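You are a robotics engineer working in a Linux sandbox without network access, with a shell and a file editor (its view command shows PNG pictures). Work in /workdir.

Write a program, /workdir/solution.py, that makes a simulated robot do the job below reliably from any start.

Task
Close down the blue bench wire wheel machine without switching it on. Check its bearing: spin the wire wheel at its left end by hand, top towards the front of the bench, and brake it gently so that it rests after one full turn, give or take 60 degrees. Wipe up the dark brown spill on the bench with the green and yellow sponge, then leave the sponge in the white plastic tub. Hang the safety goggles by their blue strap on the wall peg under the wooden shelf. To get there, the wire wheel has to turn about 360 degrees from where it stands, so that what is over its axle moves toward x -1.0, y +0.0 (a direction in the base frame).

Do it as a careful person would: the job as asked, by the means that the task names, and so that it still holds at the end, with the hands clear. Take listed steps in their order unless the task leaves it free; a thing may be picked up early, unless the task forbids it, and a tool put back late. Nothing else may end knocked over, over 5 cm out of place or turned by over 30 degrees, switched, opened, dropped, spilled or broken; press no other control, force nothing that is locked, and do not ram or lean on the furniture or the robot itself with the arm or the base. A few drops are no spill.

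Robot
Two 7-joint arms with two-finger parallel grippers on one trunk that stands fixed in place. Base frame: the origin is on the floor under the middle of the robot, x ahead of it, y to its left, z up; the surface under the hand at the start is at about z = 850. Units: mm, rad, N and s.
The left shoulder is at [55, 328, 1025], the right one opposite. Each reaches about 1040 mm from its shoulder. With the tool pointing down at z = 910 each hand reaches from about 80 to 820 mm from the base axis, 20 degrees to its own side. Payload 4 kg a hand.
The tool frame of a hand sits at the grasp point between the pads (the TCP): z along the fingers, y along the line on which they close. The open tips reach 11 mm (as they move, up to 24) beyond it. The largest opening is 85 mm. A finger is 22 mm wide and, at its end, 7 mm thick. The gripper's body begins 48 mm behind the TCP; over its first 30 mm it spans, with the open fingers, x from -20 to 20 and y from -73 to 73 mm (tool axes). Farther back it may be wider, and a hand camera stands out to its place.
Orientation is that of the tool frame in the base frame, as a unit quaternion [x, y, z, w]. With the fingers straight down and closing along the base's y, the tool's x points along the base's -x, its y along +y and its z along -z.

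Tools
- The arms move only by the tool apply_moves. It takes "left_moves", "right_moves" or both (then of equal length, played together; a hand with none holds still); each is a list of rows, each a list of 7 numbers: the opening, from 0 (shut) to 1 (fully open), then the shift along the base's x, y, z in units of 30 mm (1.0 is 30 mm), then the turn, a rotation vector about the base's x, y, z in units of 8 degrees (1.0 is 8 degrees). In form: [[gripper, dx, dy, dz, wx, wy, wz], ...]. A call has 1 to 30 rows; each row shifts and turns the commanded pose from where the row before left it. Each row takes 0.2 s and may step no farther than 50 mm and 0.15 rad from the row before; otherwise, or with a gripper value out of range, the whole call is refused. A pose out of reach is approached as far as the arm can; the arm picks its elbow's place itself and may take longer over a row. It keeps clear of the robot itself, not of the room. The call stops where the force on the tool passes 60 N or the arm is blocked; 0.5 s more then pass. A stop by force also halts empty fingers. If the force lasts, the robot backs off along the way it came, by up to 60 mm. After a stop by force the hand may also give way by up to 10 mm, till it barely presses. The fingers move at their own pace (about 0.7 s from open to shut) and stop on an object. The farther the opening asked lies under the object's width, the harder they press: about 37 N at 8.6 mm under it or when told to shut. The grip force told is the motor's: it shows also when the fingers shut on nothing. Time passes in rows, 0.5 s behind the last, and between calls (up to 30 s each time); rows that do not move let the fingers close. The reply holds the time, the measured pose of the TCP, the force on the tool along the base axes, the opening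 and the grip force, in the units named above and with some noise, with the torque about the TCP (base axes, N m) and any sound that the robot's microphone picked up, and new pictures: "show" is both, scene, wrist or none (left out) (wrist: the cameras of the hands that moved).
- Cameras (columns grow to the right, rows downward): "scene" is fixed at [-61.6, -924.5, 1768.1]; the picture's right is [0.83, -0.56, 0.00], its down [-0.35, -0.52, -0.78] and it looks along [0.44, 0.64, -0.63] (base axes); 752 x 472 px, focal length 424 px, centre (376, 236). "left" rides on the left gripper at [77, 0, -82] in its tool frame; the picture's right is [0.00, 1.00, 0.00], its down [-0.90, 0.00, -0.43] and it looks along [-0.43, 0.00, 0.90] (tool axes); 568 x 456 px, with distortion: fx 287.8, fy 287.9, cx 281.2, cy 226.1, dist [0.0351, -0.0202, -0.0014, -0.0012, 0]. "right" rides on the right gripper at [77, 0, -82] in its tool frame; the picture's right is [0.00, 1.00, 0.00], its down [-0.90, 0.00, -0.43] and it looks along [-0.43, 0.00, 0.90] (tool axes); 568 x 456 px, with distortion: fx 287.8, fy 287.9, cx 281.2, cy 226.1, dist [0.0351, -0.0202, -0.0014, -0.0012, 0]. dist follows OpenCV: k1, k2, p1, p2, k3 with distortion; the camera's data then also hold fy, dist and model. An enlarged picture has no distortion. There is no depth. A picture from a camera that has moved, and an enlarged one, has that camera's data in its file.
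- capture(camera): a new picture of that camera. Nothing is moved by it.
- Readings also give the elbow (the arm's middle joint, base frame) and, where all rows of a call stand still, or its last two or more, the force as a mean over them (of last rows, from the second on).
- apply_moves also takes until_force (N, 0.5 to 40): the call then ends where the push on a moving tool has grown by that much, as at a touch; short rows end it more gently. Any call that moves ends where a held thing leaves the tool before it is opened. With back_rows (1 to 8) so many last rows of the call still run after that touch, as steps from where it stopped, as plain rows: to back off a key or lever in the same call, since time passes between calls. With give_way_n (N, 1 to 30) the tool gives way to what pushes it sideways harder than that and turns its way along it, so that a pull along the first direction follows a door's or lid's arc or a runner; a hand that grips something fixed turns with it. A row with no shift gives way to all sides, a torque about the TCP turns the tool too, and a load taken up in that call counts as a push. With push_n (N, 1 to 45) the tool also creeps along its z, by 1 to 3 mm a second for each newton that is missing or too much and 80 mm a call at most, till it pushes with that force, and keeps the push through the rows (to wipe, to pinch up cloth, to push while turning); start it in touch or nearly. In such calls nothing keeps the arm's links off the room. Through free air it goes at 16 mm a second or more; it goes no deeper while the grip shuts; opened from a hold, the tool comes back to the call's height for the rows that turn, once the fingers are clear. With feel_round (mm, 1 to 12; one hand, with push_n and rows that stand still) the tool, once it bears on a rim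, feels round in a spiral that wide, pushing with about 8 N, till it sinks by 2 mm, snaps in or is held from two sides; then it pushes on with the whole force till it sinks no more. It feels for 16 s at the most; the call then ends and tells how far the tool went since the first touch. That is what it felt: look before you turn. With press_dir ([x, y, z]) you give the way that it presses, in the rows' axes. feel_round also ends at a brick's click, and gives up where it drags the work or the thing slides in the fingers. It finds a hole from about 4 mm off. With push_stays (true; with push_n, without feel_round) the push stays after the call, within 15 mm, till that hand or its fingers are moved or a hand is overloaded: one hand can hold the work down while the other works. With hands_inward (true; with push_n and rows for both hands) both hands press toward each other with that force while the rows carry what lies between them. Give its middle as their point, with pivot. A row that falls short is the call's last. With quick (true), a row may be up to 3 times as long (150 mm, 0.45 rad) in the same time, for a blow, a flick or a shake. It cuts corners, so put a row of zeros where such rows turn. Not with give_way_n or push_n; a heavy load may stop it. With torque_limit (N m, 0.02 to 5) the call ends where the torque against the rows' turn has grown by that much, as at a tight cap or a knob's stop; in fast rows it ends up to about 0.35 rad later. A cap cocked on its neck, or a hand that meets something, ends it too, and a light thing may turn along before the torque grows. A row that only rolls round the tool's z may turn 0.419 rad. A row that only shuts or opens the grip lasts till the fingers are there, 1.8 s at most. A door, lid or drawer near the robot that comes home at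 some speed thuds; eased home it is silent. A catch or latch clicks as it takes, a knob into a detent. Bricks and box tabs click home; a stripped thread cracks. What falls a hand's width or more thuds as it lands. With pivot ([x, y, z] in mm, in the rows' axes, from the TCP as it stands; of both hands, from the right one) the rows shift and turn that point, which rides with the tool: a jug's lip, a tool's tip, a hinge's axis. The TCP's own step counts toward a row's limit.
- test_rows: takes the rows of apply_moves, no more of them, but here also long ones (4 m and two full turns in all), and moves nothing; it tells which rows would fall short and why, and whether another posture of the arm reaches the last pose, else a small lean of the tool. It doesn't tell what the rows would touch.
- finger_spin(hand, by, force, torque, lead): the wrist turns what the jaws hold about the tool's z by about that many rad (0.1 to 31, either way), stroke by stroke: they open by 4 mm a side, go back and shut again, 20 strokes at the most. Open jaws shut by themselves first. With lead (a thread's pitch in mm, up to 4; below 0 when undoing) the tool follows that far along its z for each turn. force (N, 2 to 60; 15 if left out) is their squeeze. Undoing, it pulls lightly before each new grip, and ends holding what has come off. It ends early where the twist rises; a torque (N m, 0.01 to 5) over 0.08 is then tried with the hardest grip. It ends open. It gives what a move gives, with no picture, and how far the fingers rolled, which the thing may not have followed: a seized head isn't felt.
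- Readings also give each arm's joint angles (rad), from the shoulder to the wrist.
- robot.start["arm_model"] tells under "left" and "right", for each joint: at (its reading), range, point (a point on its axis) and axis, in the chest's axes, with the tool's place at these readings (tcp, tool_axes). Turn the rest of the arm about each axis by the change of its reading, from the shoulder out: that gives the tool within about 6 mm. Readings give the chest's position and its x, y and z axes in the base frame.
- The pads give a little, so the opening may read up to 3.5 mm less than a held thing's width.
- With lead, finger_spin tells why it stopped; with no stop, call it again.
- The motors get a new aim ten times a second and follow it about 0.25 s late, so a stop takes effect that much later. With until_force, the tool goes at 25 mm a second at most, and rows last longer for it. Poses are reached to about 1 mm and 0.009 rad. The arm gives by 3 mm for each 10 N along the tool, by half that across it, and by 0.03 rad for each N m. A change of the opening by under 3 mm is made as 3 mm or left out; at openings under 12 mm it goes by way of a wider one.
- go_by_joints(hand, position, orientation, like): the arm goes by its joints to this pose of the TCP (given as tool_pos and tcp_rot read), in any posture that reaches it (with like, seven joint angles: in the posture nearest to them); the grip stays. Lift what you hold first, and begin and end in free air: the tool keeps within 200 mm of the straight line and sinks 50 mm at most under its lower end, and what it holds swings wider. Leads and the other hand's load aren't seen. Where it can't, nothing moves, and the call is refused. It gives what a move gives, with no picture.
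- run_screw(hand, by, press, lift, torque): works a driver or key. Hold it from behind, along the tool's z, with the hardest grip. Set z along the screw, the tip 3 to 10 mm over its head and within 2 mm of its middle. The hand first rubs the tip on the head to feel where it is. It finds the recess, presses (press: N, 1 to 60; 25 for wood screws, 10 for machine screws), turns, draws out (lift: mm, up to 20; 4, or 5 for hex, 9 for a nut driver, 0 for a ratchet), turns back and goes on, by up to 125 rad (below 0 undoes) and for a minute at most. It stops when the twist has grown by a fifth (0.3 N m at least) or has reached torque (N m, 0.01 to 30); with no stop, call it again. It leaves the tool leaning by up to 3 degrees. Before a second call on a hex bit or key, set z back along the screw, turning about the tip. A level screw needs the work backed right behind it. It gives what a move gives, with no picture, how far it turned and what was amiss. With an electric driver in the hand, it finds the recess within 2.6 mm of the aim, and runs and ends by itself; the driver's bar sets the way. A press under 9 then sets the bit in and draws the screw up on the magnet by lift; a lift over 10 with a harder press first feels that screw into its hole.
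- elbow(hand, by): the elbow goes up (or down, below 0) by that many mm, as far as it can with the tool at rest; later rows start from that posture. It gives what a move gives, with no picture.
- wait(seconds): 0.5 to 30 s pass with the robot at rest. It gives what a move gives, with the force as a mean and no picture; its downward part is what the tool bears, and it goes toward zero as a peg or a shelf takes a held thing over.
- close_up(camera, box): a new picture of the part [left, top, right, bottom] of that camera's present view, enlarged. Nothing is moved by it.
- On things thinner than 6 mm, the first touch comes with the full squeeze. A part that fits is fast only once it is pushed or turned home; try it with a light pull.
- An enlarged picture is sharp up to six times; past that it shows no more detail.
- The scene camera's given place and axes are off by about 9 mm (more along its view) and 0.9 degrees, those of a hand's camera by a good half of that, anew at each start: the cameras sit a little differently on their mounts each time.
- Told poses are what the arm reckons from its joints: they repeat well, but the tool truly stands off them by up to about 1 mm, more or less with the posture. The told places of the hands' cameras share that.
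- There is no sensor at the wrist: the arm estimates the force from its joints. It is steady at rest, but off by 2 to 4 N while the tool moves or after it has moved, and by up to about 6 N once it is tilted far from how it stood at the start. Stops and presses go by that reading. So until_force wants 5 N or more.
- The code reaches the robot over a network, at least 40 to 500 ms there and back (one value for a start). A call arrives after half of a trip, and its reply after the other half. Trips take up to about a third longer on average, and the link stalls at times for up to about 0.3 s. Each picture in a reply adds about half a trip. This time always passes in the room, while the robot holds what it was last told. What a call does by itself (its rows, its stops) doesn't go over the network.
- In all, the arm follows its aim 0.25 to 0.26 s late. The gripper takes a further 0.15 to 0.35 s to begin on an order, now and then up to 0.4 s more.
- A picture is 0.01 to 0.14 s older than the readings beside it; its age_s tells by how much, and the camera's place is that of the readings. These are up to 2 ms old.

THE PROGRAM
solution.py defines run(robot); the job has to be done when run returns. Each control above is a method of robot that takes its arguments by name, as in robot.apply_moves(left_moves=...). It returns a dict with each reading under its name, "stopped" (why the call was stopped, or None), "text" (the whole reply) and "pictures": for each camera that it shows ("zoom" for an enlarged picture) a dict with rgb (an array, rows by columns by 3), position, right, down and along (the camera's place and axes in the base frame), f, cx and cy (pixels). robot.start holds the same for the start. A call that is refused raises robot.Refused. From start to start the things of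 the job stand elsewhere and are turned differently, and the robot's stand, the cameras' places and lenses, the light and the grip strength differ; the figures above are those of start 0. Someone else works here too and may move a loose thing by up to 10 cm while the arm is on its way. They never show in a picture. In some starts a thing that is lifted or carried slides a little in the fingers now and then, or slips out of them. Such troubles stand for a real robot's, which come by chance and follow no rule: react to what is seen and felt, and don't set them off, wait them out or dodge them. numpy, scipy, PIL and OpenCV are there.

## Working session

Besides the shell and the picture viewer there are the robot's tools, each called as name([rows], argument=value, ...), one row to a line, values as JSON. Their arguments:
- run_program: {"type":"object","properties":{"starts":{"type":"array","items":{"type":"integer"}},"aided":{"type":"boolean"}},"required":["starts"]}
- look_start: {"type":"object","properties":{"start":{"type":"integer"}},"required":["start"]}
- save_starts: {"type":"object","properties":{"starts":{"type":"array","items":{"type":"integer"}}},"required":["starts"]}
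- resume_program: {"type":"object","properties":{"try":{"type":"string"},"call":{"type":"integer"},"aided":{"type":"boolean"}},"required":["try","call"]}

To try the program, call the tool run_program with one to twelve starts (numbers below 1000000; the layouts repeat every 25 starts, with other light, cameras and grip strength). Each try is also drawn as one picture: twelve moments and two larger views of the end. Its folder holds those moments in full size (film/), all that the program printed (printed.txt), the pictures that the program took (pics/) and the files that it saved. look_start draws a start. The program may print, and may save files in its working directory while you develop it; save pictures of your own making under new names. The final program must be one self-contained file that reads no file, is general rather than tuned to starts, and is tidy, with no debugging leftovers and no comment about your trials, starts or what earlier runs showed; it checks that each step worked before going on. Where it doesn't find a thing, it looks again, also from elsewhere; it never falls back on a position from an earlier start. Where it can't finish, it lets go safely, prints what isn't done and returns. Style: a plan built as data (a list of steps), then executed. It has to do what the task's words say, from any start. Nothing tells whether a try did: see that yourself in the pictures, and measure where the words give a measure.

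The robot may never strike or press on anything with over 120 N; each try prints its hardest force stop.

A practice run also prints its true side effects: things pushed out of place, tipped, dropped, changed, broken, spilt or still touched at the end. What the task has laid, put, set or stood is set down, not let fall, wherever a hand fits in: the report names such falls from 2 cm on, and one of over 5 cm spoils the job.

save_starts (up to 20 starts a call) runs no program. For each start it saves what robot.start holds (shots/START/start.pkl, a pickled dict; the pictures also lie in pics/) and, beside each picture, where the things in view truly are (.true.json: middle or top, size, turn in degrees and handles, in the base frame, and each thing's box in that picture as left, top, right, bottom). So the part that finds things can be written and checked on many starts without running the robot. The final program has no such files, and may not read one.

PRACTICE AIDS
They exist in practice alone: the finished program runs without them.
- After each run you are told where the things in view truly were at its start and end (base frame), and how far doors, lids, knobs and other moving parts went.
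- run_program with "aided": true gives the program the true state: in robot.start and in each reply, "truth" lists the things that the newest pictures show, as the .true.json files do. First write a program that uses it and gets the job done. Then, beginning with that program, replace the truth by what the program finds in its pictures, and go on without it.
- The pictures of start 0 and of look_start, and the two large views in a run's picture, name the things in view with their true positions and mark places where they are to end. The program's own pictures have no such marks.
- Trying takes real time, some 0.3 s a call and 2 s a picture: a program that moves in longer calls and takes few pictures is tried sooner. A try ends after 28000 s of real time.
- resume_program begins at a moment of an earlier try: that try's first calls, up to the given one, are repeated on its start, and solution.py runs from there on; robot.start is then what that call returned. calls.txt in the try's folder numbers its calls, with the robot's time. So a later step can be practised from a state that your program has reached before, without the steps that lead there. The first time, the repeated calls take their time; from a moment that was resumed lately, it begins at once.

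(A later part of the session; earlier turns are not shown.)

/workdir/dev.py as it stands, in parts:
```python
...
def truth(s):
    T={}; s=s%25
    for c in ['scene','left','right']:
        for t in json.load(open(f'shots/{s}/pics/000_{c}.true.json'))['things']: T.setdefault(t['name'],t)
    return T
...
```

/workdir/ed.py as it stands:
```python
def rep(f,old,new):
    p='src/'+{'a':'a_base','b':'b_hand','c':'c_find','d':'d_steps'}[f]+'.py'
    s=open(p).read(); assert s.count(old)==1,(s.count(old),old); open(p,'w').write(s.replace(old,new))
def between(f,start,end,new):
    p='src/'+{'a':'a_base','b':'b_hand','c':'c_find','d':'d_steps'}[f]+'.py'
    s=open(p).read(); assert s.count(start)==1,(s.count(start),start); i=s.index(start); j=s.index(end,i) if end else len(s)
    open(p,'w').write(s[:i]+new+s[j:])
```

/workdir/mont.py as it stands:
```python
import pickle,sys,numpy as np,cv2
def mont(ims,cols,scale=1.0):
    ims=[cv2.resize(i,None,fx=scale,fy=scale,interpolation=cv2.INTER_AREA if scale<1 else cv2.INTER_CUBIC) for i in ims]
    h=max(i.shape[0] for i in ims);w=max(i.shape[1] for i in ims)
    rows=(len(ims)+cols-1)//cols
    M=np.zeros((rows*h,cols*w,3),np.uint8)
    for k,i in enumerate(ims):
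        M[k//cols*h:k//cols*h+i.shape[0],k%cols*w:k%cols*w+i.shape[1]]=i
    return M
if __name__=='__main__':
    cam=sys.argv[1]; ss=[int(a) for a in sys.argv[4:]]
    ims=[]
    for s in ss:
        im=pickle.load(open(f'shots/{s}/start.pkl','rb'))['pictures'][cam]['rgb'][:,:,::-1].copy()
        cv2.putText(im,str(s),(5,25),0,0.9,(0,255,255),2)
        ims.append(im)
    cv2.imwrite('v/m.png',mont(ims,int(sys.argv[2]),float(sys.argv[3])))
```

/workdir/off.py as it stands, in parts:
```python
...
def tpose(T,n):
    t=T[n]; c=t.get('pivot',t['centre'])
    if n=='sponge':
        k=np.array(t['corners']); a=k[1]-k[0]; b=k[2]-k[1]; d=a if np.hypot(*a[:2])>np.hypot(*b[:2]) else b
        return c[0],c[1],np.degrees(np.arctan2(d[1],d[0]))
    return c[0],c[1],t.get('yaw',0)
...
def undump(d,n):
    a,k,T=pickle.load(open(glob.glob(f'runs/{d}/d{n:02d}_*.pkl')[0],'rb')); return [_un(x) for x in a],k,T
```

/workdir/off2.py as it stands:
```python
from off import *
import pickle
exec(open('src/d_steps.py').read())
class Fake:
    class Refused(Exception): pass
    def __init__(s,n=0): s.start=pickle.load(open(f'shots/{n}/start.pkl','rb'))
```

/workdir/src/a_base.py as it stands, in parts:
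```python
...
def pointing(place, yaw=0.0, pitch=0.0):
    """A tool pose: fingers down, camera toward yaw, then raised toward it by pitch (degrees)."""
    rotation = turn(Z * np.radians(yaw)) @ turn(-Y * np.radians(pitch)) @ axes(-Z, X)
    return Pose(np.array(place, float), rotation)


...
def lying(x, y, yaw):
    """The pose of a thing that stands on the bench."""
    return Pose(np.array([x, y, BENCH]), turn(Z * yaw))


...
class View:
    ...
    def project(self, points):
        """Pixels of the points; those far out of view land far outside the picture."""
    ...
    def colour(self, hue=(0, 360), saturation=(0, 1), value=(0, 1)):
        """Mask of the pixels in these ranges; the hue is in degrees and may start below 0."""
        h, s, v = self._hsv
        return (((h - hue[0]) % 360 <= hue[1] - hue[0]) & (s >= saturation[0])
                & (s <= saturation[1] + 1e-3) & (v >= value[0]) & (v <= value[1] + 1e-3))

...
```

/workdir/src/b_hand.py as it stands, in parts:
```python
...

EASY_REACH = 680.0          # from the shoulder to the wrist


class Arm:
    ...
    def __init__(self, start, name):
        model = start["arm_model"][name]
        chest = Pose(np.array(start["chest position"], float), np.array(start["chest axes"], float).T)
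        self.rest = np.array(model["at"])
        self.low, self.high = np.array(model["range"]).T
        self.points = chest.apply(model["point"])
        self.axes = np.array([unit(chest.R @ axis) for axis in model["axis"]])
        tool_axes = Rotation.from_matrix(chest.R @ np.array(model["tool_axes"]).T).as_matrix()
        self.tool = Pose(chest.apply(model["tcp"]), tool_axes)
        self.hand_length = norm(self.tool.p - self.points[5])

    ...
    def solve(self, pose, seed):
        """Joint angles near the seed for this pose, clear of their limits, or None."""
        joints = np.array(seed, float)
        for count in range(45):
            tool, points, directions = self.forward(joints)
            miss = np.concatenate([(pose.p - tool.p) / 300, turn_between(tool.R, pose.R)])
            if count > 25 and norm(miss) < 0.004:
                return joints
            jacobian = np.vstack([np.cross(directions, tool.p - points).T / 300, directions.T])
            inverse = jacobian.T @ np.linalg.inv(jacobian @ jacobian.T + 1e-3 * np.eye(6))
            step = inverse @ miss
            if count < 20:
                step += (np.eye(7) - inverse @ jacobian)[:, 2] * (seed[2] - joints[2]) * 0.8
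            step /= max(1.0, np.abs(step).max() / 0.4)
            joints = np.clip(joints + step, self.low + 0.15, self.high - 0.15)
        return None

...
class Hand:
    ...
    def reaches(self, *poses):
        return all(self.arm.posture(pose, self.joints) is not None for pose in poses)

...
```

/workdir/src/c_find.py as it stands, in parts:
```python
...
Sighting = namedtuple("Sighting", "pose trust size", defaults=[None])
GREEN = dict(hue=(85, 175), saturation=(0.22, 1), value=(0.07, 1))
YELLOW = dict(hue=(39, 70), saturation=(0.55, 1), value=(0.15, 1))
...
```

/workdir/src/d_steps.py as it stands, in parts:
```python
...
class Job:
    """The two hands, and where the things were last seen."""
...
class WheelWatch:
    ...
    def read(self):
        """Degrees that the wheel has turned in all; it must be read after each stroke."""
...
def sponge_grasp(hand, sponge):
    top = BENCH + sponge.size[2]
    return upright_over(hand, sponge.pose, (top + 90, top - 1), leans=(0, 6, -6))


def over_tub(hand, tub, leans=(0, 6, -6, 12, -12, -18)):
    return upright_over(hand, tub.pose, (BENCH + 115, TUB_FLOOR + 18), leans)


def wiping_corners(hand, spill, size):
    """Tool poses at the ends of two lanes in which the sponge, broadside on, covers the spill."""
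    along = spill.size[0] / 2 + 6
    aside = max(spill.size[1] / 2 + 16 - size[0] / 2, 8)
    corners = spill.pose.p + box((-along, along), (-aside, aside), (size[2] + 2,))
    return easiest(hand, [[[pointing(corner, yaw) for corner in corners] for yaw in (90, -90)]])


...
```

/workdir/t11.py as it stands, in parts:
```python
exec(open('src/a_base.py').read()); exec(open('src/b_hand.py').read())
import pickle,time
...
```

```bash
cd /workdir && cat dev.py tab.py; cat runs/016_start11/printed.txt | head -60; ls shots; python - <<'E'
from off2 import *
job=Job(Fake(11)); a=job.right.arm
print(a.low,a.high,a.points,a.hand_length)
print(json.dumps(truth(11),indent=0)[:3000])
E
```

```text
import json,glob,cv2,numpy as np
def truth(s):
    T={}; s=s%25
    for c in ['scene','left','right']:
        for t in json.load(open(f'shots/{s}/pics/000_{c}.true.json'))['things']: T.setdefault(t['name'],t)
    return T
def loadpic(f):
    p={k:(np.array(v) if isinstance(v,list) else v) for k,v in json.load(open(f[:-4]+'.json')).items()}
    p['rgb']=cv2.imread(f)[:,:,::-1].copy(); return p
import json,pickle,sys,glob,os
ss=sorted(int(os.path.basename(d)) for d in glob.glob('shots/*'))
for s in ss:
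    T={}
    for c in ['scene','left','right']:
        for t in json.load(open(f'shots/{s}/pics/000_{c}.true.json'))['things']:
            T.setdefault(t['name'],t)
    st=pickle.load(open(f'shots/{s}/start.pkl','rb'))
    g=lambda n,k:T.get(n,{}).get(k)
    print(s,'wheel',g('wire wheel','centre'),g('wire wheel','axis'),'sp',g('sponge','centre'),'tub',g('plastic tub','centre'),g('plastic tub','yaw'),'gog',g('safety goggles','centre'),g('safety goggles','yaw'),g('safety goggles','size'),'peg',g('wall peg','top'),'cam',st['pictures']['scene']['position'],st['chest position'],st['right_tool_pos'])
90 0 890 [(155, 'right hand would fall short: row 1 (row 1: joint 4 at its end (1 is at the shoulder); short by 9.0 mm and 0.0 rad; no clear posture reaches the last pose from here; it does with the tool turned by [0.0, 0.262, 0.0] rad about the b')]
90 0 990 [(125, "right hand would fall short: row 1 (row 1: the arm would meet the robot's body; short by 9.0 mm and 0.0 rad; no clear posture reaches the last pose from here; it does with the tool turned by [0.0, 0.262, 0.0] rad about the base ax")]
90 250 890 [(145, 'right hand would fall short: row 1 (row 1: joint 4 at its end (1 is at the shoulder); short by 22.0 mm and 0.0 rad; no clear posture reaches the last pose from here; it does with the tool turned by [0.0, 0.262, 0.0] rad about the ')]
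90 250 990 every row is in reach
90 -250 890 [(155, 'right hand would fall short: row 1 (row 1: joint 4 at its end (1 is at the shoulder); short by 19.0 mm and 0.0 rad; no clear posture reaches the last pose from here; it does with the tool turned by [0.0, 0.262, 0.0] rad about the ')]
90 -250 990 every row is in reach
-90 0 890 [(155, 'right hand would fall short: row 1 (row 1: joint 4 at its end (1 is at the shoulder); short by 9.0 mm and 0.0 rad; no clear posture reaches the last pose from here; it does with the tool turned by [-0.262, 0.0, 0.0] rad about the ')]
-90 0 990 [(125, "right hand would fall short: row 1 (row 1: the arm would meet the robot's body; short by 9.0 mm and 0.0 rad; no clear posture reaches the last pose from here; it does with the tool turned by [-0.192, 0.192, 0.0] rad about the base")]
-90 250 890 [(155, 'right hand would fall short: row 1 (row 1: joint 4 at its end (1 is at the shoulder); short by 10.0 mm and 0.0 rad; no clear posture reaches the last pose from here; it does with the tool turned by [-0.192, -0.192, 0.0] rad about ')]
-90 250 990 [(105, "right hand would fall short: row 1 (row 1: the arm would meet the robot's body; short by 21.0 mm and 0.0 rad; no clear posture reaches the last pose from here; it does with the tool turned by [-0.192, -0.192, 0.0] rad about the ba")]
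-90 -250 890 [(155, 'right hand would fall short: row 1 (row 1: joint 4 at its end (1 is at the shoulder); short by 19.0 mm and 0.0 rad; no clear posture reaches the last pose from here; it does with the tool turned by [-0.192, 0.192, 0.0] rad about t')]
-90 -250 990 [(105, "right hand would fall short: row 1 (row 1: the arm would meet the robot's body; short by 9.0 mm and 0.0 rad; another posture of the arm reaches the last pose)")]
[ 300.1 -350.4  940.5] [-0.1  -0.01 -0.01  2.25 -0.    0.9  -1.47]
[ 279.6 -350.   939.2] [-0.1  -0.06 -0.01  2.3   0.    0.9  -1.48]
[ 259.6 -350.1  940.3] [-0.11 -0.12 -0.01  2.35  0.    0.91 -1.48]
[ 240.4 -350.2  940.4] [-0.12 -0.16  0.01  2.38 -0.01  0.92 -1.44]
0
1
10
11
12
13
14
15
16
17
18
19
2
20
21
22
23
24
3
4
5
6
7
8
9
[-3.1 -2.2 -3.1  0.  -3.1 -2.  -3.1] [3.1 2.2 3.1 2.5 3.1 2.  3.1] [[  59.9 -330.2  896.3]
 [  65.1 -328.8 1024.7]
 [  96.2 -422.7 1210.5]
 [ 117.6 -513.7 1399.1]
 [ 286.2 -394.1 1426.3]
 [ 373.6 -335.5 1438.7]
 [ 373.4 -335.2 1271.2]] 309.50029079146276
{
"wire wheel": {
"name": "wire wheel",
"centre": [
650.0,
-398.0,
980.0
],
"moves": "turns",
"axis": [
0.0,
-1.0,
0.0
],
"pivot": [
650.0,
-400.0,
980.0
],
"now": 0.0,
"shut_open": [
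0.0,
360.0
],
"box": [
449,
256,
510,
294
]
},
"sponge": {
"name": "sponge",
"centre": [
209.0,
-195.0,
866.0
],
"corners": [
[
257.0,
-171.0,
853.0
],
[
205.0,
-141.0,
853.0
],
[
161.0,
-219.0,
867.0
],
[
213.0,
-249.0,
853.0
]
],
"top_z": 882.0,
"box": [
271,
241,
309,
278
]
},
"plastic tub": {
"name": "plastic tub",
"centre": [
219.0,
-27.0,
873.0
],
"size": [
165.0,
108.0,
46.0
],
"yaw": 8.0,
"tilt": 0,
"foot_top_z": [
850.0,
896.0
],
"box": [
261,
192,
324,
233
]
},
"safety goggles": {
"name": "safety goggles",
"centre": [
289.0,
-599.0,
887.0
],
"size": [
164.0,
159.0,
76.0
],
"yaw": 35.0,
"tilt": 1,
"foot_top_z": [
849.0,
926.0
],
"box": [
290,
357,
372,
433
]
},
"steel bar": {
"name": "steel bar",
"centre": [
440.0,
-270.0,
856.0
],
"size": [
200.0,
25.0,
12.0
],
"yaw": -90.0,
"tilt": 0,
"foot_top_z": [
850.0,
862.0
],
"box": [
372,
246,
392,
308
]
},
"sanding block": {
"name": "sanding block",
"centre": [
480.0,
417.0,
865.0
],
"size": [
110.0,
62.0,
30.0
],
"yaw": -10.0,
"tilt": 0,
"foot_top_z": [
850.0,
880.0
],
"box": [
368,
111,
385,
128
]
},
"cross screwdriver": {
"name": "cross screwdriver",
"centre": [
580.0,
257.0,
865.0
],
"size": [
204.0,
34.0,
31.0
],
"yaw": -82.0,
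"tilt": 0,
"foot_top_z": [
850.0,
881.0
],
"handles": [
[
572.0,
313.0,
865.0
]
],
"box": [
392,
124,
414,
168
]
},
"wire wheel switch": {
"name": "wire wheel switch",
"centre": [
567.0,
-488.0,
885.0
],
"handles": [
[
562.0,
-488.0,
885.0
]
],
"moves": "turns",
"axis": [
0.0,
1.0,
0.0
],
"pivot": [
582.0,
-488.0,
885.0
],
"now": -0.0,
"shut_open": [
0.0,
35.0
],
"box": [
442,
330,
454,
338
]
},
"tape measure": {
"name": "tape measure",
"centre": [
480.0,
-83.0,
883.0
],
"size": [
72.0,
32.0,
67.0
],
"yaw": -70.0,
"tilt": 1,
"foot_top_z": [
850.0,
917.0
],
"box": [
377,
204,
398,
235
]
},
"hammer": {
"name": "hammer",
"centre": [
480.0,
197.0,
866.0
],
"size": [
310.0,
106.0,
31.0
],
"yaw": -86.0,
"tilt": 0,
"foot_top_z": [
850.0,
881.0
],
"handles": [
[
475.0,
267.0,
863.0
]
],
"box": [
367,
132,
402,
195
]
},
"washer": {
"name": "washer",
"centre": [
622.0,
-235.0,
865.0
],
"size": [
24.0,
24.0,
3.0
],
"yaw": 128.0,
"tilt": 0,
"foot_top_z": [
864.0,
867.0
],
"box": [
444,
254,
453,
261
]
},
"nut": {
"name": "nut",
"centre": [
615.0,
-205.0,
868.0
],
"size": [
19.0,
16.0,
8.0
],
"yaw": -121.0,
"tilt": 0,
"foot_top_z": [
864.0,
872.0
],
"box": [
440,
245,
447,
252
]
},
"flat screwdriver": {
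"name": "flat screwdriver",
"centre": [
640.0,
257.0,
865.0
],
"size": [
214.0,
34.0,
31.0
],
"yaw": -93.0,
"tilt": 0,
"foot_top_z": [
850.0,
881.0
],
"handles": [
[
643.0,
317.0,
865.0
]
],
"box": [
415,
122,
428,
168
]
},
"bolt": {
"name": "bolt",
"centre": [
648.0,
-211.0,
873.0
],
"size": [
58.0,
20.0,
17.0
],
"yaw": 90.0,
"tilt": 0,
"foot_top_z": [
864.0,
881.0
],
"box": [
452,
240,
462,
258
]
```

```bash
cd /workdir && grep -h "find_spill" runs/01[45]_*/log.txt | cut -c1-140 | head -30; grep -h "find_spill\|find_sponge\|find_tub\|TROUBLE" runs/015_start311/log.txt | cut -c1-250 | head; for s in $(seq 0 24); do python - <<E
from dev import *
T=truth($s)
g=lambda n:(T[n]['centre'][:2],T[n].get('yaw')) if n in T else None
print($s,'H',T['wire wheel']['pivot'][:2] if 'wire wheel' in T else None,'sp',g('sponge'),'tub',g('plastic tub'),'gog',g('safety goggles'))
E
done
```

```text
# best_sighting find_spill [469.9 -24.  850. ] yaw 0 trust 0.96 [72.8 94.4]
# best_sighting find_spill [ 377.  -117.2  850. ] yaw 0 trust 1.00 [75.9 84.1]
# best_sighting find_spill [475.5 -20.7 850. ] yaw 0 trust 0.99 [80.  94.8]
# best_sighting find_spill [ 377.8 -319.2  850. ] yaw 0 trust 0.99 [61.8 76.1]
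# best_sighting find_spill [ 322.1 -122.   850. ] yaw 0 trust 0.97 [71.8 91.6]
# best_sighting find_spill [ 419.8 -174.3  850. ] yaw 0 trust 0.96 [75.1 94.3]
# best_sighting find_spill [ 320.5 -120.   850. ] yaw 0 trust 0.97 [72.2 91.1]
# best_sighting find_spill [420.1 -73.7 850. ] yaw 0 trust 0.97 [71.1 92.8]
# best_sighting find_spill [ 419.7 -273.2  850. ] yaw 0 trust 0.97 [73.8 94. ]
# best_sighting find_spill [ 319.3 -121.1  850. ] yaw 0 trust 0.98 [71.9 91. ]
# best_sighting find_spill [ 321.8 -272.9  850. ] yaw 0 trust 0.98 [68.7 90.1]
# best_sighting find_spill [ 470.5 -222.8  850. ] yaw 0 trust 0.97 [69.2 89.9]
# best_sighting find_spill [ 375.3 -320.4  850. ] yaw 0 trust 1.00 [81.7 91.8]
# best_sighting find_spill [ 322.4 -120.8  850. ] yaw 0 trust 0.98 [69.8 89.3]
# best_sighting find_spill [ 321.  -372.3  850. ] yaw 0 trust 0.97 [75.3 93.9]
# best_sighting find_spill [ 318.  -121.5  850. ] yaw 0 trust 0.97 [71.7 92.2]
# best_sighting find_spill [ 419.4 -121.5  850. ] yaw 0 trust 0.98 [73.2 92.3]
# best_sighting find_spill [ 326.8 -171.6  850. ] yaw 0 trust 0.99 [70.3 80.2]
# best_sighting find_spill [ 374.3 -222.8  850. ] yaw 0 trust 0.99 [63.5 92.2]
# best_sighting find_spill [370.6 -72.3 850. ] yaw 0 trust 0.98 [71.1 89.8]
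# best_sighting find_spill [ 469.5 -222.4  850. ] yaw 0 trust 0.97 [74.5 93.9]
# best_sighting find_spill [ 424.8 -168.9  850. ] yaw 0 trust 0.99 [81.2 95.5]
# best_sighting find_spill [322.8 -72.  850. ] yaw 0 trust 0.98 [71.8 91.3]
# best_sighting find_spill [ 425.6 -169.5  850. ] yaw 0 trust 1.00 [77.5 89.5]
# best_sighting find_spill [ 321.  -372.3  850. ] yaw 0 trust 0.97 [75.3 93.9]
# best_sighting find_sponge [ 210.6 -195.8  850. ] yaw 62 trust 0.92 (90, 60, 32)
# best_sighting find_tub [218.7 -26.3 850. ] yaw 7 trust 0.74 None
!! TROUBLE [('carry_out', 1392), ('wipe_spill', 1176), ('needs', 1098)] <run_path>.Trouble: the sponge is out of reach
!! TROUBLE [('carry_out', 1392), ('wipe_spill', 1176), ('needs', 1098)] <run_path>.Trouble: the sponge is out of reach
# best_sighting find_sponge [ 210.9 -195.5  850. ] yaw 61 trust 0.91 (90, 60, 32)
!! TROUBLE [('carry_out', 1392), ('wipe_spill', 1176), ('needs', 1098)] <run_path>.Trouble: the sponge is out of reach
# best_sighting find_sponge [ 210.8 -195.9  850. ] yaw 61 trust 0.92 (90, 60, 32)
!! TROUBLE [('carry_out', 1392), ('wipe_spill', 1176), ('needs', 1098)] <run_path>.Trouble: the sponge is out of reach
# best_sighting find_sponge [ 210.6 -195.6  850. ] yaw 61 trust 0.93 (90, 60, 32)
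0 H [700.0, -350.0] sp ([279.0, -116.0], None) tub ([355.0, 245.0], -82.0) gog ([334.0, -629.0], 11.0)
1 H [700.0, -100.0] sp ([277.0, 80.0], None) tub ([360.0, 334.0], -92.0) gog ([528.0, -339.0], 58.0)
2 H [800.0, -50.0] sp ([367.0, 151.0], None) tub ([404.0, 359.0], 157.0) gog ([562.0, -274.0], 56.0)
3 H [700.0, -150.0] sp ([388.0, -2.0], None) tub ([266.0, 411.0], -99.0) gog ([587.0, -465.0], -154.0)
4 H [800.0, -50.0] sp ([441.0, 105.0], None) tub ([411.0, 311.0], 165.0) gog ([510.0, -318.0], -119.0)
5 H [700.0, -350.0] sp ([265.0, -112.0], None) tub ([254.0, 285.0], 86.0) gog ([288.0, -489.0], -166.0)
6 H [650.0, -150.0] sp ([192.0, 19.0], None) tub ([242.0, 405.0], 145.0) gog ([305.0, -331.0], 30.0)
7 H [750.0, -200.0] sp ([308.0, -14.0], None) tub ([328.0, 360.0], -126.0) gog ([497.0, -407.0], -60.0)
8 H [650.0, -150.0] sp ([200.0, 66.0], None) tub ([245.0, 378.0], 141.0) gog ([328.0, -412.0], -106.0)
9 H [750.0, -100.0] sp ([379.0, 112.0], None) tub ([363.0, 288.0], -152.0) gog ([460.0, -305.0], -97.0)
10 H [750.0, -300.0] sp ([342.0, -71.0], None) tub ([415.0, 305.0], -65.0) gog ([368.0, -545.0], 160.0)
11 H [650.0, -400.0] sp ([209.0, -195.0], None) tub ([219.0, -27.0], 8.0) gog ([289.0, -599.0], 35.0)
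12 H [850.0, -100.0] sp ([518.0, 160.0], None) tub ([435.0, 367.0], -52.0) gog ([480.0, -388.0], 173.0)
13 H [650.0, -150.0] sp ([216.0, -16.0], None) tub ([230.0, 430.0], -145.0) gog ([483.0, -360.0], 118.0)
14 H [650.0, -300.0] sp ([329.0, -15.0], None) tub ([246.0, 144.0], -13.0) gog ([372.0, -450.0], 173.0)
15 H [750.0, -150.0] sp ([321.0, 58.0], None) tub ([399.0, 419.0], -126.0) gog ([586.0, -418.0], 58.0)
16 H [700.0, -350.0] sp ([250.0, -264.0], None) tub ([325.0, 31.0], 101.0) gog ([388.0, -646.0], -47.0)
17 H [650.0, -200.0] sp ([307.0, -41.0], None) tub ([223.0, 206.0], 49.0) gog ([543.0, -498.0], -104.0)
18 H [700.0, -250.0] sp ([322.0, 85.0], None) tub ([351.0, 259.0], 156.0) gog ([416.0, -484.0], -151.0)
19 H [700.0, -100.0] sp ([296.0, 117.0], None) tub ([297.0, 399.0], -30.0) gog ([407.0, -393.0], -47.0)
20 H [800.0, -250.0] sp ([421.0, -19.0], None) tub ([370.0, 381.0], 54.0) gog ([517.0, -468.0], 176.0)
21 H [850.0, -200.0] sp ([438.0, -69.0], None) tub ([419.0, 257.0], 123.0) gog ([681.0, -414.0], -6.0)
22 H [750.0, -200.0] sp ([410.0, -42.0], None) tub ([350.0, 426.0], 124.0) gog ([512.0, -497.0], -14.0)
23 H [650.0, -100.0] sp ([191.0, 29.0], None) tub ([329.0, 199.0], -90.0) gog ([455.0, -308.0], -122.0)
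24 H [750.0, -200.0] sp ([446.0, -50.0], None) tub ([418.0, 437.0], 115.0) gog ([518.0, -330.0], 103.0)
```

```bash
cd /workdir && python - <<'E'
from ed import *
rep('b','''EASY_REACH = 680.0          # from the shoulder to the wrist
''','''EASY_REACH = 680.0          # from the shoulder to the wrist
JOINT_MARGINS = np.array([0.15, 0.15, 0.15, 0.04, 0.15, 0.15, 0.15])
''')
rep('b','''        self.low, self.high = np.array(model["range"]).T
''','''        self.low, self.high = np.array(model["range"]).T + [JOINT_MARGINS, -JOINT_MARGINS]
''')
s=open('src/b_hand.py').read().replace('self.low + 0.15, self.high - 0.15','self.low, self.high'); open('src/b_hand.py','w').write(s)
E
cat > t20.py <<'E'
from off2 import *
job=Job(Fake(11))
h=job.right
# map of reach for tool down at z=881, yaw options
for yaw in (0,90):
  print('yaw',yaw)
  for x in range(130,800,50):
    print(x,''.join('#' if h.reaches(pointing([x,y,881],yaw)) or h.reaches(pointing([x,y,881],yaw+180)) else '.' for y in range(-900,501,40)))
E
time python t20.py
```

```text
yaw 0
130 ##########.........##############...
180 ###########........#############....
230 ############.....###############....
280 ################################....
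330 ###############################.....
380 ###############################.....
430 ##############################......
480 #############################.......
530 .###########################........
580 ..#########################.........
630 ....######################..........
680 ......##################............
730 ........#############...............
780 ....................................
yaw 90
130 ##########.........##############...
180 ###########........#############....
230 ############.....###############....
280 ################################....
330 ###############################.....
380 ###############################.....
430 ##############################......
480 #############################.......
530 .###########################........
580 ..#########################.........
630 ....######################..........
680 ......##################............
730 ........#############...............
780 ....................................
real	0m16.779s
user	0m16.884s
sys	0m0.071s
```

```bash
cd /workdir && cat > t21.py <<'E'
from off2 import *
import sys
job=Job(Fake(11))
rng=np.random.default_rng(0)
for s in range(25):
    T=truth(s); H=np.array(T['wire wheel']['pivot'])
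    spill=Sighting(lying(H[0]-329,H[1]+28,0),1,np.array([80,95.]))
    x,y,a=tpose(T,'sponge'); tx,ty,ta=tpose(T,'plastic tub')
    wc={h.name:wiping_corners(h,spill,(90,60,32)) is not None for h in job.hands}
    o=f"{s} wipe {[k[0] for k,v in wc.items() if v]}"
    res=[];rt=[]
    for k,d in enumerate([np.zeros(2)]+[100*np.array([np.cos(t),np.sin(t)]) for t in np.radians(np.arange(0,360,45))]):
        edge=H[0]-450
        sp=Sighting(lying(x+d[0],y+d[1],np.radians(a)),1,(90,60,32))
        tub=Sighting(lying(tx+d[0],ty+d[1],np.radians(ta)),1)
        res.append('_' if x+d[0]<edge-15 else ''.join(h.name[0] for h in job.hands if wc[h.name] and sponge_grasp(h,sp)) or 'X')
        rt.append('_' if tx+d[0]<edge-15 else ''.join(h.name[0] for h in job.hands if over_tub(h,tub)) or 'X')
    print(o,'sponge',res,'tub',rt,flush=True)
E
time python t21.py | tr -d "',"
```

```text
0 wipe [r] sponge [r r r r _ _ _ r r] tub [rl rl rl rl rl rl rl rl rl]
1 wipe [r l] sponge [rl rl rl rl _ _ _ rl rl] tub [rl l l l l rl rl rl rl]
2 wipe [r l] sponge [rl rl rl rl _ _ _ rl rl] tub [l l l l _ _ _ rl rl]
3 wipe [r l] sponge [rl rl rl rl rl rl rl rl rl] tub [l l l l _ _ _ rl rl]
4 wipe [r l] sponge [rl rl rl rl rl rl rl rl rl] tub [rl l l l l _ rl rl rl]
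5 wipe [r] sponge [r r r r _ _ _ r r] tub [rl rl rl rl _ _ _ rl rl]
6 wipe [r l] sponge [rl rl rl rl _ _ _ rl rl] tub [rl l l l _ _ _ rl rl]
7 wipe [r l] sponge [rl rl rl rl _ _ _ rl rl] tub [rl l l l _ _ _ rl rl]
8 wipe [r l] sponge [rl rl rl rl _ _ _ rl rl] tub [rl l l l _ _ _ rl rl]
9 wipe [r l] sponge [rl rl rl rl rl _ rl rl rl] tub [rl rl l l rl _ rl rl rl]
10 wipe [r] sponge [r r r r _ _ _ r r] tub [rl l l l l rl rl rl rl]
11 wipe [r] sponge [r r r r _ _ _ X r] tub [rl rl rl rl _ _ _ rl rl]
12 wipe [r l] sponge [rl l l l rl rl rl rl rl] tub [l l l l _ _ _ rl l]
13 wipe [r l] sponge [rl rl rl rl _ _ _ rl rl] tub [l l l l _ _ _ rl rl]
14 wipe [r l] sponge [rl rl rl rl rl rl rl rl rl] tub [rl rl rl rl _ _ _ rl rl]
15 wipe [r l] sponge [rl rl rl rl _ _ _ rl rl] tub [l l l l l l rl rl l]
16 wipe [r] sponge [r r r r _ _ _ r r] tub [rl rl rl rl rl _ rl rl rl]
17 wipe [r l] sponge [rl rl rl rl rl rl rl rl rl] tub [rl rl rl rl _ _ _ rl rl]
18 wipe [r l] sponge [rl rl rl rl rl _ rl rl rl] tub [rl rl rl rl rl rl rl rl rl]
19 wipe [r l] sponge [rl rl rl rl _ _ _ rl rl] tub [l l l l _ _ _ rl rl]
20 wipe [r] sponge [r r r r r _ r r r] tub [l l l l _ _ _ rl rl]
21 wipe [r] sponge [r r r r _ _ _ r r] tub [rl rl l l _ _ _ rl rl]
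22 wipe [r l] sponge [rl rl rl rl rl rl rl rl rl] tub [l l l l _ _ _ rl l]
23 wipe [r l] sponge [rl rl rl rl _ _ _ rl rl] tub [rl rl rl rl rl rl rl rl rl]
24 wipe [r l] sponge [rl rl rl rl rl rl rl rl rl] tub [l l l l l l rl rl l]
real	0m58.276s
user	0m58.411s
sys	0m0.055s
```

```bash
cd /workdir && cat sh.py; for r in 322 319 313; do echo == $r; cat runs/015_start$r/printed.txt | head -12 | cut -c1-200; grep -A1 "# dump" runs/015_start$r/log.txt | grep -v "^--" | paste - - | grep sponge | cut -c1-130 | head -24; done
```

```text
"""sh.py RUN n... : show dumps with all sightings"""
from off import *
from mont import mont
import sys
ims=[]
for n in sys.argv[2:]:
    d=sys.argv[1]
    if ':' in n: d,n=n.split(':'); d=sys.argv[1][:4]+'start'+d
    a,k,T=undump(d,int(n))
    if callable(a[0]): v=a[1][0]; xs=[x for x in a[0](v) if x]; name=a[0].__name__
    else: v=a[0]; xs=[follow_goggles(*a,**k)]; name='find_goggles'
    im=v.rgb[:,:,::-1].copy()
    if name=='find_goggles':
        b,w=strap_mask(v, v.scale(v.on_plane(v.centre, BENCH + 40)[0])); im[b]=(255,0,255)
    for x in xs:
        pts={'find_goggles':np.vstack([STRAP_LINE,VISOR]),'find_tub':TUB_BODY}.get(name, slab(*(x.size[:2] if x.size is not None else (20,20)),6,(x.size[2] if x.size is not None and len(x.size)>2 else 0,)))
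        if x.trust>0.05 or len(xs)<3:
            for p in v.project(x.pose.apply(pts)): cv2.circle(im,tuple(np.int32(np.clip(p,-999,999)).tolist()),1,(0,255,255),-1)
    print(n,name,[(x.pose.p.round().tolist(),round(np.degrees(heading(x.pose.R[:,0]))),round(x.trust,2)) for x in xs],'tool',v.tool.p)
    ims.append(im)
cv2.imwrite('v/m.png',mont(ims,min(len(ims),4),1 if len(ims)<4 else 0.85))
== 322
Could not yet leave the sponge in the tub: the sponge is not seen in the tub.
Could not yet leave the sponge in the tub: the sponge is nowhere to be seen.
Could not yet leave the sponge in the tub: the sponge is nowhere to be seen.
Could not yet leave the sponge in the tub: the sponge is nowhere to be seen.
Could not yet leave the sponge in the tub: the sponge is nowhere to be seen.
Could not yet leave the sponge in the tub: the sponge is nowhere to be seen.
Not done: leave the sponge in the tub.
# dump 1	# best_sighting find_sponge [410.2 -43.  850. ] yaw 77 trust 0.93 (90, 60, 32)
# dump 3	# best_sighting find_sponge None
# dump 5	# best_sighting find_sponge None
# dump 6	# best_sighting find_sponge None
# dump 7	# best_sighting find_sponge None
# dump 8	# best_sighting find_sponge None
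# dump 9	# best_sighting find_sponge None
# dump 10	# best_sighting find_sponge None
# dump 11	# best_sighting find_sponge None
# dump 12	# best_sighting find_sponge None
# dump 13	# best_sighting find_sponge None
# dump 14	# best_sighting find_sponge None
# dump 15	# best_sighting find_sponge None
# dump 16	# best_sighting find_sponge None
# dump 17	# best_sighting find_sponge None
# dump 18	# best_sighting find_sponge None
# dump 19	# best_sighting find_sponge None
# dump 20	# best_sighting find_sponge None
# dump 30	# best_sighting find_sponge None
# dump 31	# best_sighting find_sponge None
# dump 32	# best_sighting find_sponge None
# dump 33	# best_sighting find_sponge None
# dump 34	# best_sighting find_sponge None
# dump 35	# best_sighting find_sponge None
== 319
Could not yet leave the sponge in the tub: the sponge is not seen in the tub.
Could not yet leave the sponge in the tub: the sponge is not where it was seen.
Could not yet leave the sponge in the tub: the sponge is not where it was seen.
Could not yet leave the sponge in the tub: the sponge is not where it was seen.
Could not yet leave the sponge in the tub: the sponge is not where it was seen.
Could not yet leave the sponge in the tub: the sponge is not where it was seen.
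Not done: leave the sponge in the tub.
# dump 1	# best_sighting find_sponge [297.8 116.3 850. ] yaw 165 trust 0.93 (90, 60, 32)
# dump 3	# best_sighting find_sponge None
# dump 5	# best_sighting find_sponge None
# dump 6	# best_sighting find_sponge None
# dump 7	# best_sighting find_sponge None
# dump 8	# best_sighting find_sponge None
# dump 9	# best_sighting find_sponge None
# dump 10	# best_sighting find_sponge None
# dump 11	# best_sighting find_sponge None
# dump 12	# best_sighting find_sponge None
# dump 13	# best_sighting find_sponge None
# dump 14	# best_sighting find_sponge [446.5 563.6 850. ] yaw 4 trust 0.52 (90, 60, 32)
# dump 15	# best_sighting find_sponge [434.  566.9 850. ] yaw 88 trust 0.48 (90, 60, 32)
# dump 16	# best_sighting find_sponge None
# dump 17	# best_sighting find_sponge None
# dump 18	# best_sighting find_sponge None
# dump 19	# best_sighting find_sponge None
# dump 20	# best_sighting find_sponge None
# dump 21	# best_sighting find_sponge None
# dump 22	# best_sighting find_sponge None
# dump 23	# best_sighting find_sponge None
# dump 24	# best_sighting find_sponge [446.4 563.5 850. ] yaw 4 trust 0.51 (90, 60, 32)
# dump 25	# best_sighting find_sponge [434.4 567.6 850. ] yaw 88 trust 0.48 (90, 60, 32)
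# dump 26	# best_sighting find_sponge None
== 313
Could not yet leave the sponge in the tub: the sponge is not seen in the tub.
Could not yet leave the sponge in the tub: the sponge is not seen in the tub.
Could not yet leave the sponge in the tub: the sponge is not seen in the tub.
Could not yet leave the sponge in the tub: the sponge is not seen in the tub.
Could not yet leave the sponge in the tub: the sponge is not seen in the tub.
Could not yet leave the sponge in the tub: the sponge is not seen in the tub.
Not done: leave the sponge in the tub.
# dump 1	# best_sighting find_sponge [215.9 -16.1 850. ] yaw 71 trust 0.96 (90, 60, 32)
# dump 3	# best_sighting find_sponge None
# dump 5	# best_sighting find_sponge None
# dump 6	# best_sighting find_sponge None
# dump 7	# best_sighting find_sponge None
# dump 8	# best_sighting find_sponge None
# dump 9	# best_sighting find_sponge None
# dump 10	# best_sighting find_sponge None
# dump 11	# best_sighting find_sponge None
# dump 12	# best_sighting find_sponge None
# dump 13	# best_sighting find_sponge None
# dump 14	# best_sighting find_sponge None
# dump 15	# best_sighting find_sponge None
# dump 16	# best_sighting find_sponge [408.8 538.7 850. ] yaw 37 trust 0.58 (90, 60, 32)
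# dump 17	# best_sighting find_sponge [407.9 540.9 850. ] yaw 39 trust 0.61 (90, 60, 32)
# dump 18	# best_sighting find_sponge [407.9 541.1 850. ] yaw 38 trust 0.71 (90, 60, 32)
# dump 20	# best_sighting find_sponge None
# dump 31	# best_sighting find_sponge None
# dump 32	# best_sighting find_sponge None
# dump 33	# best_sighting find_sponge None
# dump 34	# best_sighting find_sponge None
# dump 35	# best_sighting find_sponge None
# dump 36	# best_sighting find_sponge None
# dump 37	# best_sighting find_sponge None
```

```bash
cd /workdir && python sh.py 015_start322 13 14 15 17 319:13 319:14 319:15 319:16 | cut -c1-260; python - <<'E'
from off import *
for d,n in (('015_start322',17),('015_start319',16)):
    a,k,T=undump(d,n); print(T['sponge'])
E
```

```text
13 find_sponge [([475.0, 387.0, 850.0], 109, 0.0), ([480.0, 383.0, 850.0], 85, 0.0), ([480.0, 379.0, 850.0], 92, 0.0), ([420.0, 374.0, 850.0], 104, 0.0), ([431.0, 377.0, 850.0], -63, 0.0), ([439.0, 374.0, 850.0], -64, 0.0)] tool [ 379.   335.4 1230.3]
14 find_sponge [([841.0, -108.0, 850.0], 149, 0.0), ([823.0, -82.0, 850.0], 117, 0.0), ([809.0, -72.0, 850.0], 116, 0.0)] tool [ 530.9  200.2 1250.2]
15 find_sponge [] tool [ 369.7  168.1 1080.2]
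17 find_sponge [([406.0, 435.0, 850.0], 115, 0.0), ([478.0, 406.0, 850.0], 103, 0.0), ([472.0, 425.0, 850.0], 116, 0.0), ([469.0, 432.0, 850.0], 103, 0.0)] tool [ 298.8  559.1 1150.4]
13 find_sponge [([448.0, 566.0, 850.0], -16, 0.0)] tool [ 379.9  335.9 1230.3]
14 find_sponge [([447.0, 564.0, 850.0], 4, 0.52), ([673.0, 567.0, 850.0], 91, 0.0)] tool [ 530.   199.4 1250.3]
15 find_sponge [([434.0, 567.0, 850.0], 88, 0.48)] tool [ 369.5  169.5 1079.8]
16 find_sponge [([444.0, 564.0, 850.0], -27, 0.0), ([668.0, 672.0, 850.0], 91, 0.0)] tool [ 480.1  481.  1199. ]
{'name': 'sponge', 'centre': [465.0, 394.0, 866.0], 'corners': [[513.0, 370.0, 879.0], [469.0, 448.0, 865.0], [417.0, 418.0, 879.0], [461.0, 341.0, 879.0]], 'top_z': 882.0}
{'name': 'sponge', 'centre': [447.0, 572.0, 882.0], 'corners': [[494.0, 560.0, 901.0], [492.0, 591.0, 864.0], [399.0, 585.0, 863.0], [401.0, 554.0, 902.0]], 'top_z': 915.0}
```

View /workdir/v/m.png

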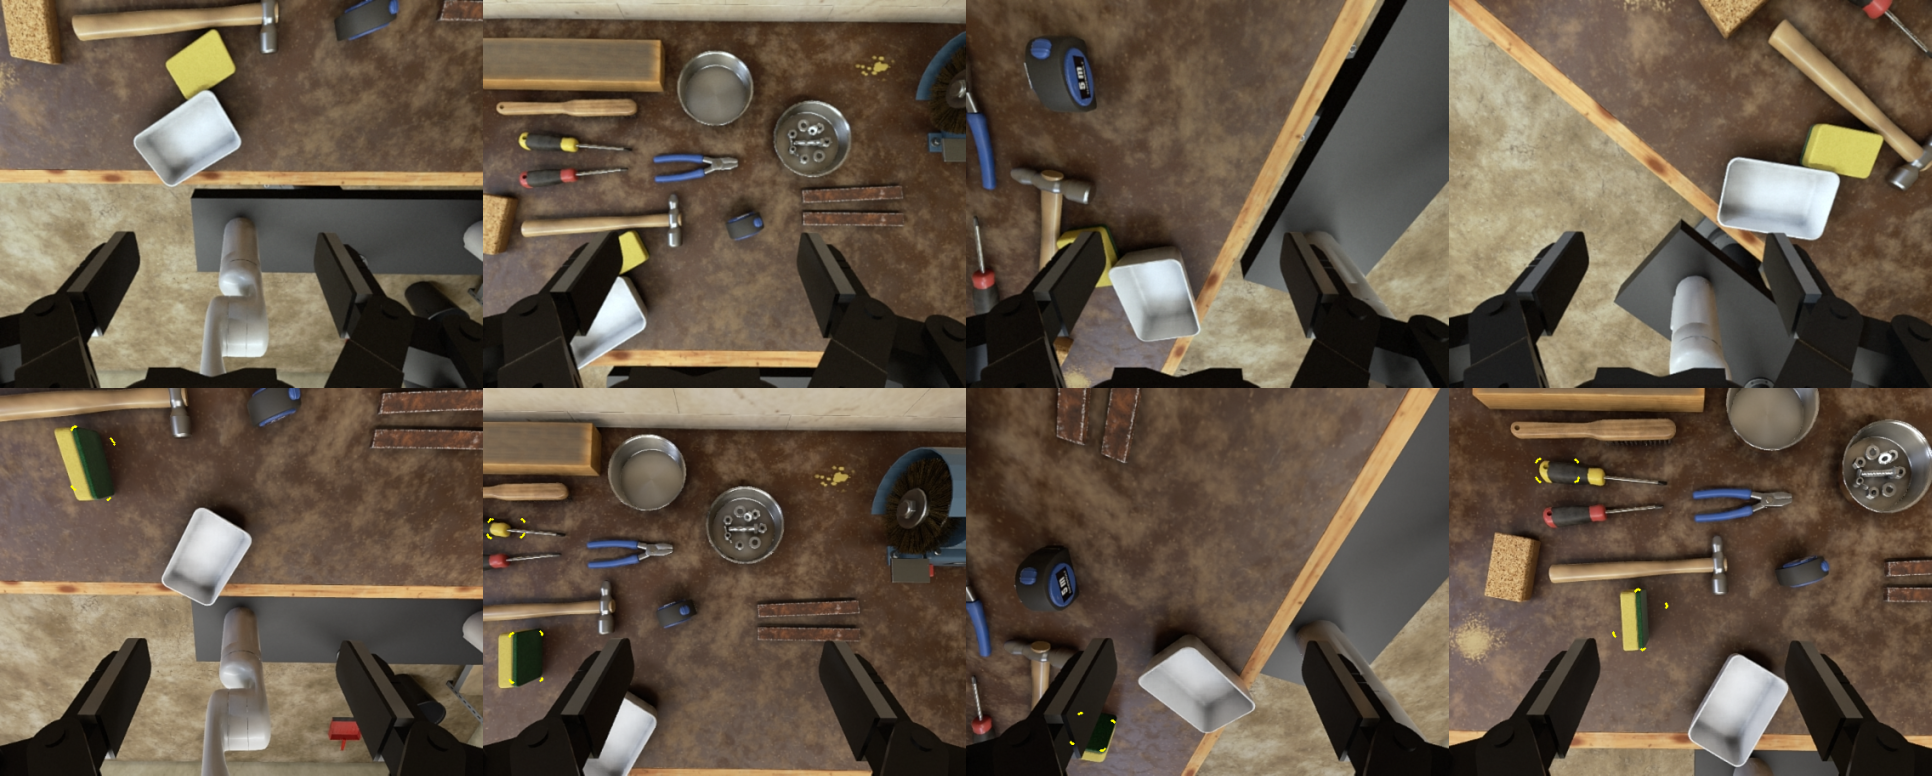

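```bash
cd /workdir && cat > t22.py <<'E'
from off import *
from mont import mont
ims=[]
for d,n in (('015_start322',13),('015_start322',17),('015_start319',13),('015_start319',16)):
    a,k,T=undump(d,n); v=a[1][0]
    c=np.array(T['sponge']['centre']); p=v.project(c).astype(int)
    im=v.rgb[:,:,::-1].copy(); y=v.colour(**YELLOW); g=v.colour(**GREEN)
    h,s,val=v._hsv
    print(d,n,'hsv at centre',h[p[1],p[0]],s[p[1],p[0]],val[p[1],p[0]])
    m=im.copy(); m[y]=(255,0,255); m[g]=(255,255,0)
    for x in (im,m):
        x=cv2.copyMakeBorder(x,100,100,100,100,0); ims.append(cv2.resize(x[p[1]:p[1]+200,p[0]:p[0]+200],None,fx=2,fy=2))
cv2.imwrite('v/m.png',mont(ims,4,1))
E
python t22.py
```

```text
015_start322 13 hsv at centre 55.493782 0.5015478 0.83743536
015_start322 17 hsv at centre 56.082256 0.507853 0.8338545
015_start319 13 hsv at centre 113.80328 0.46866217 0.19720735
015_start319 16 hsv at centre 51.648396 0.5305213 0.67805856
```

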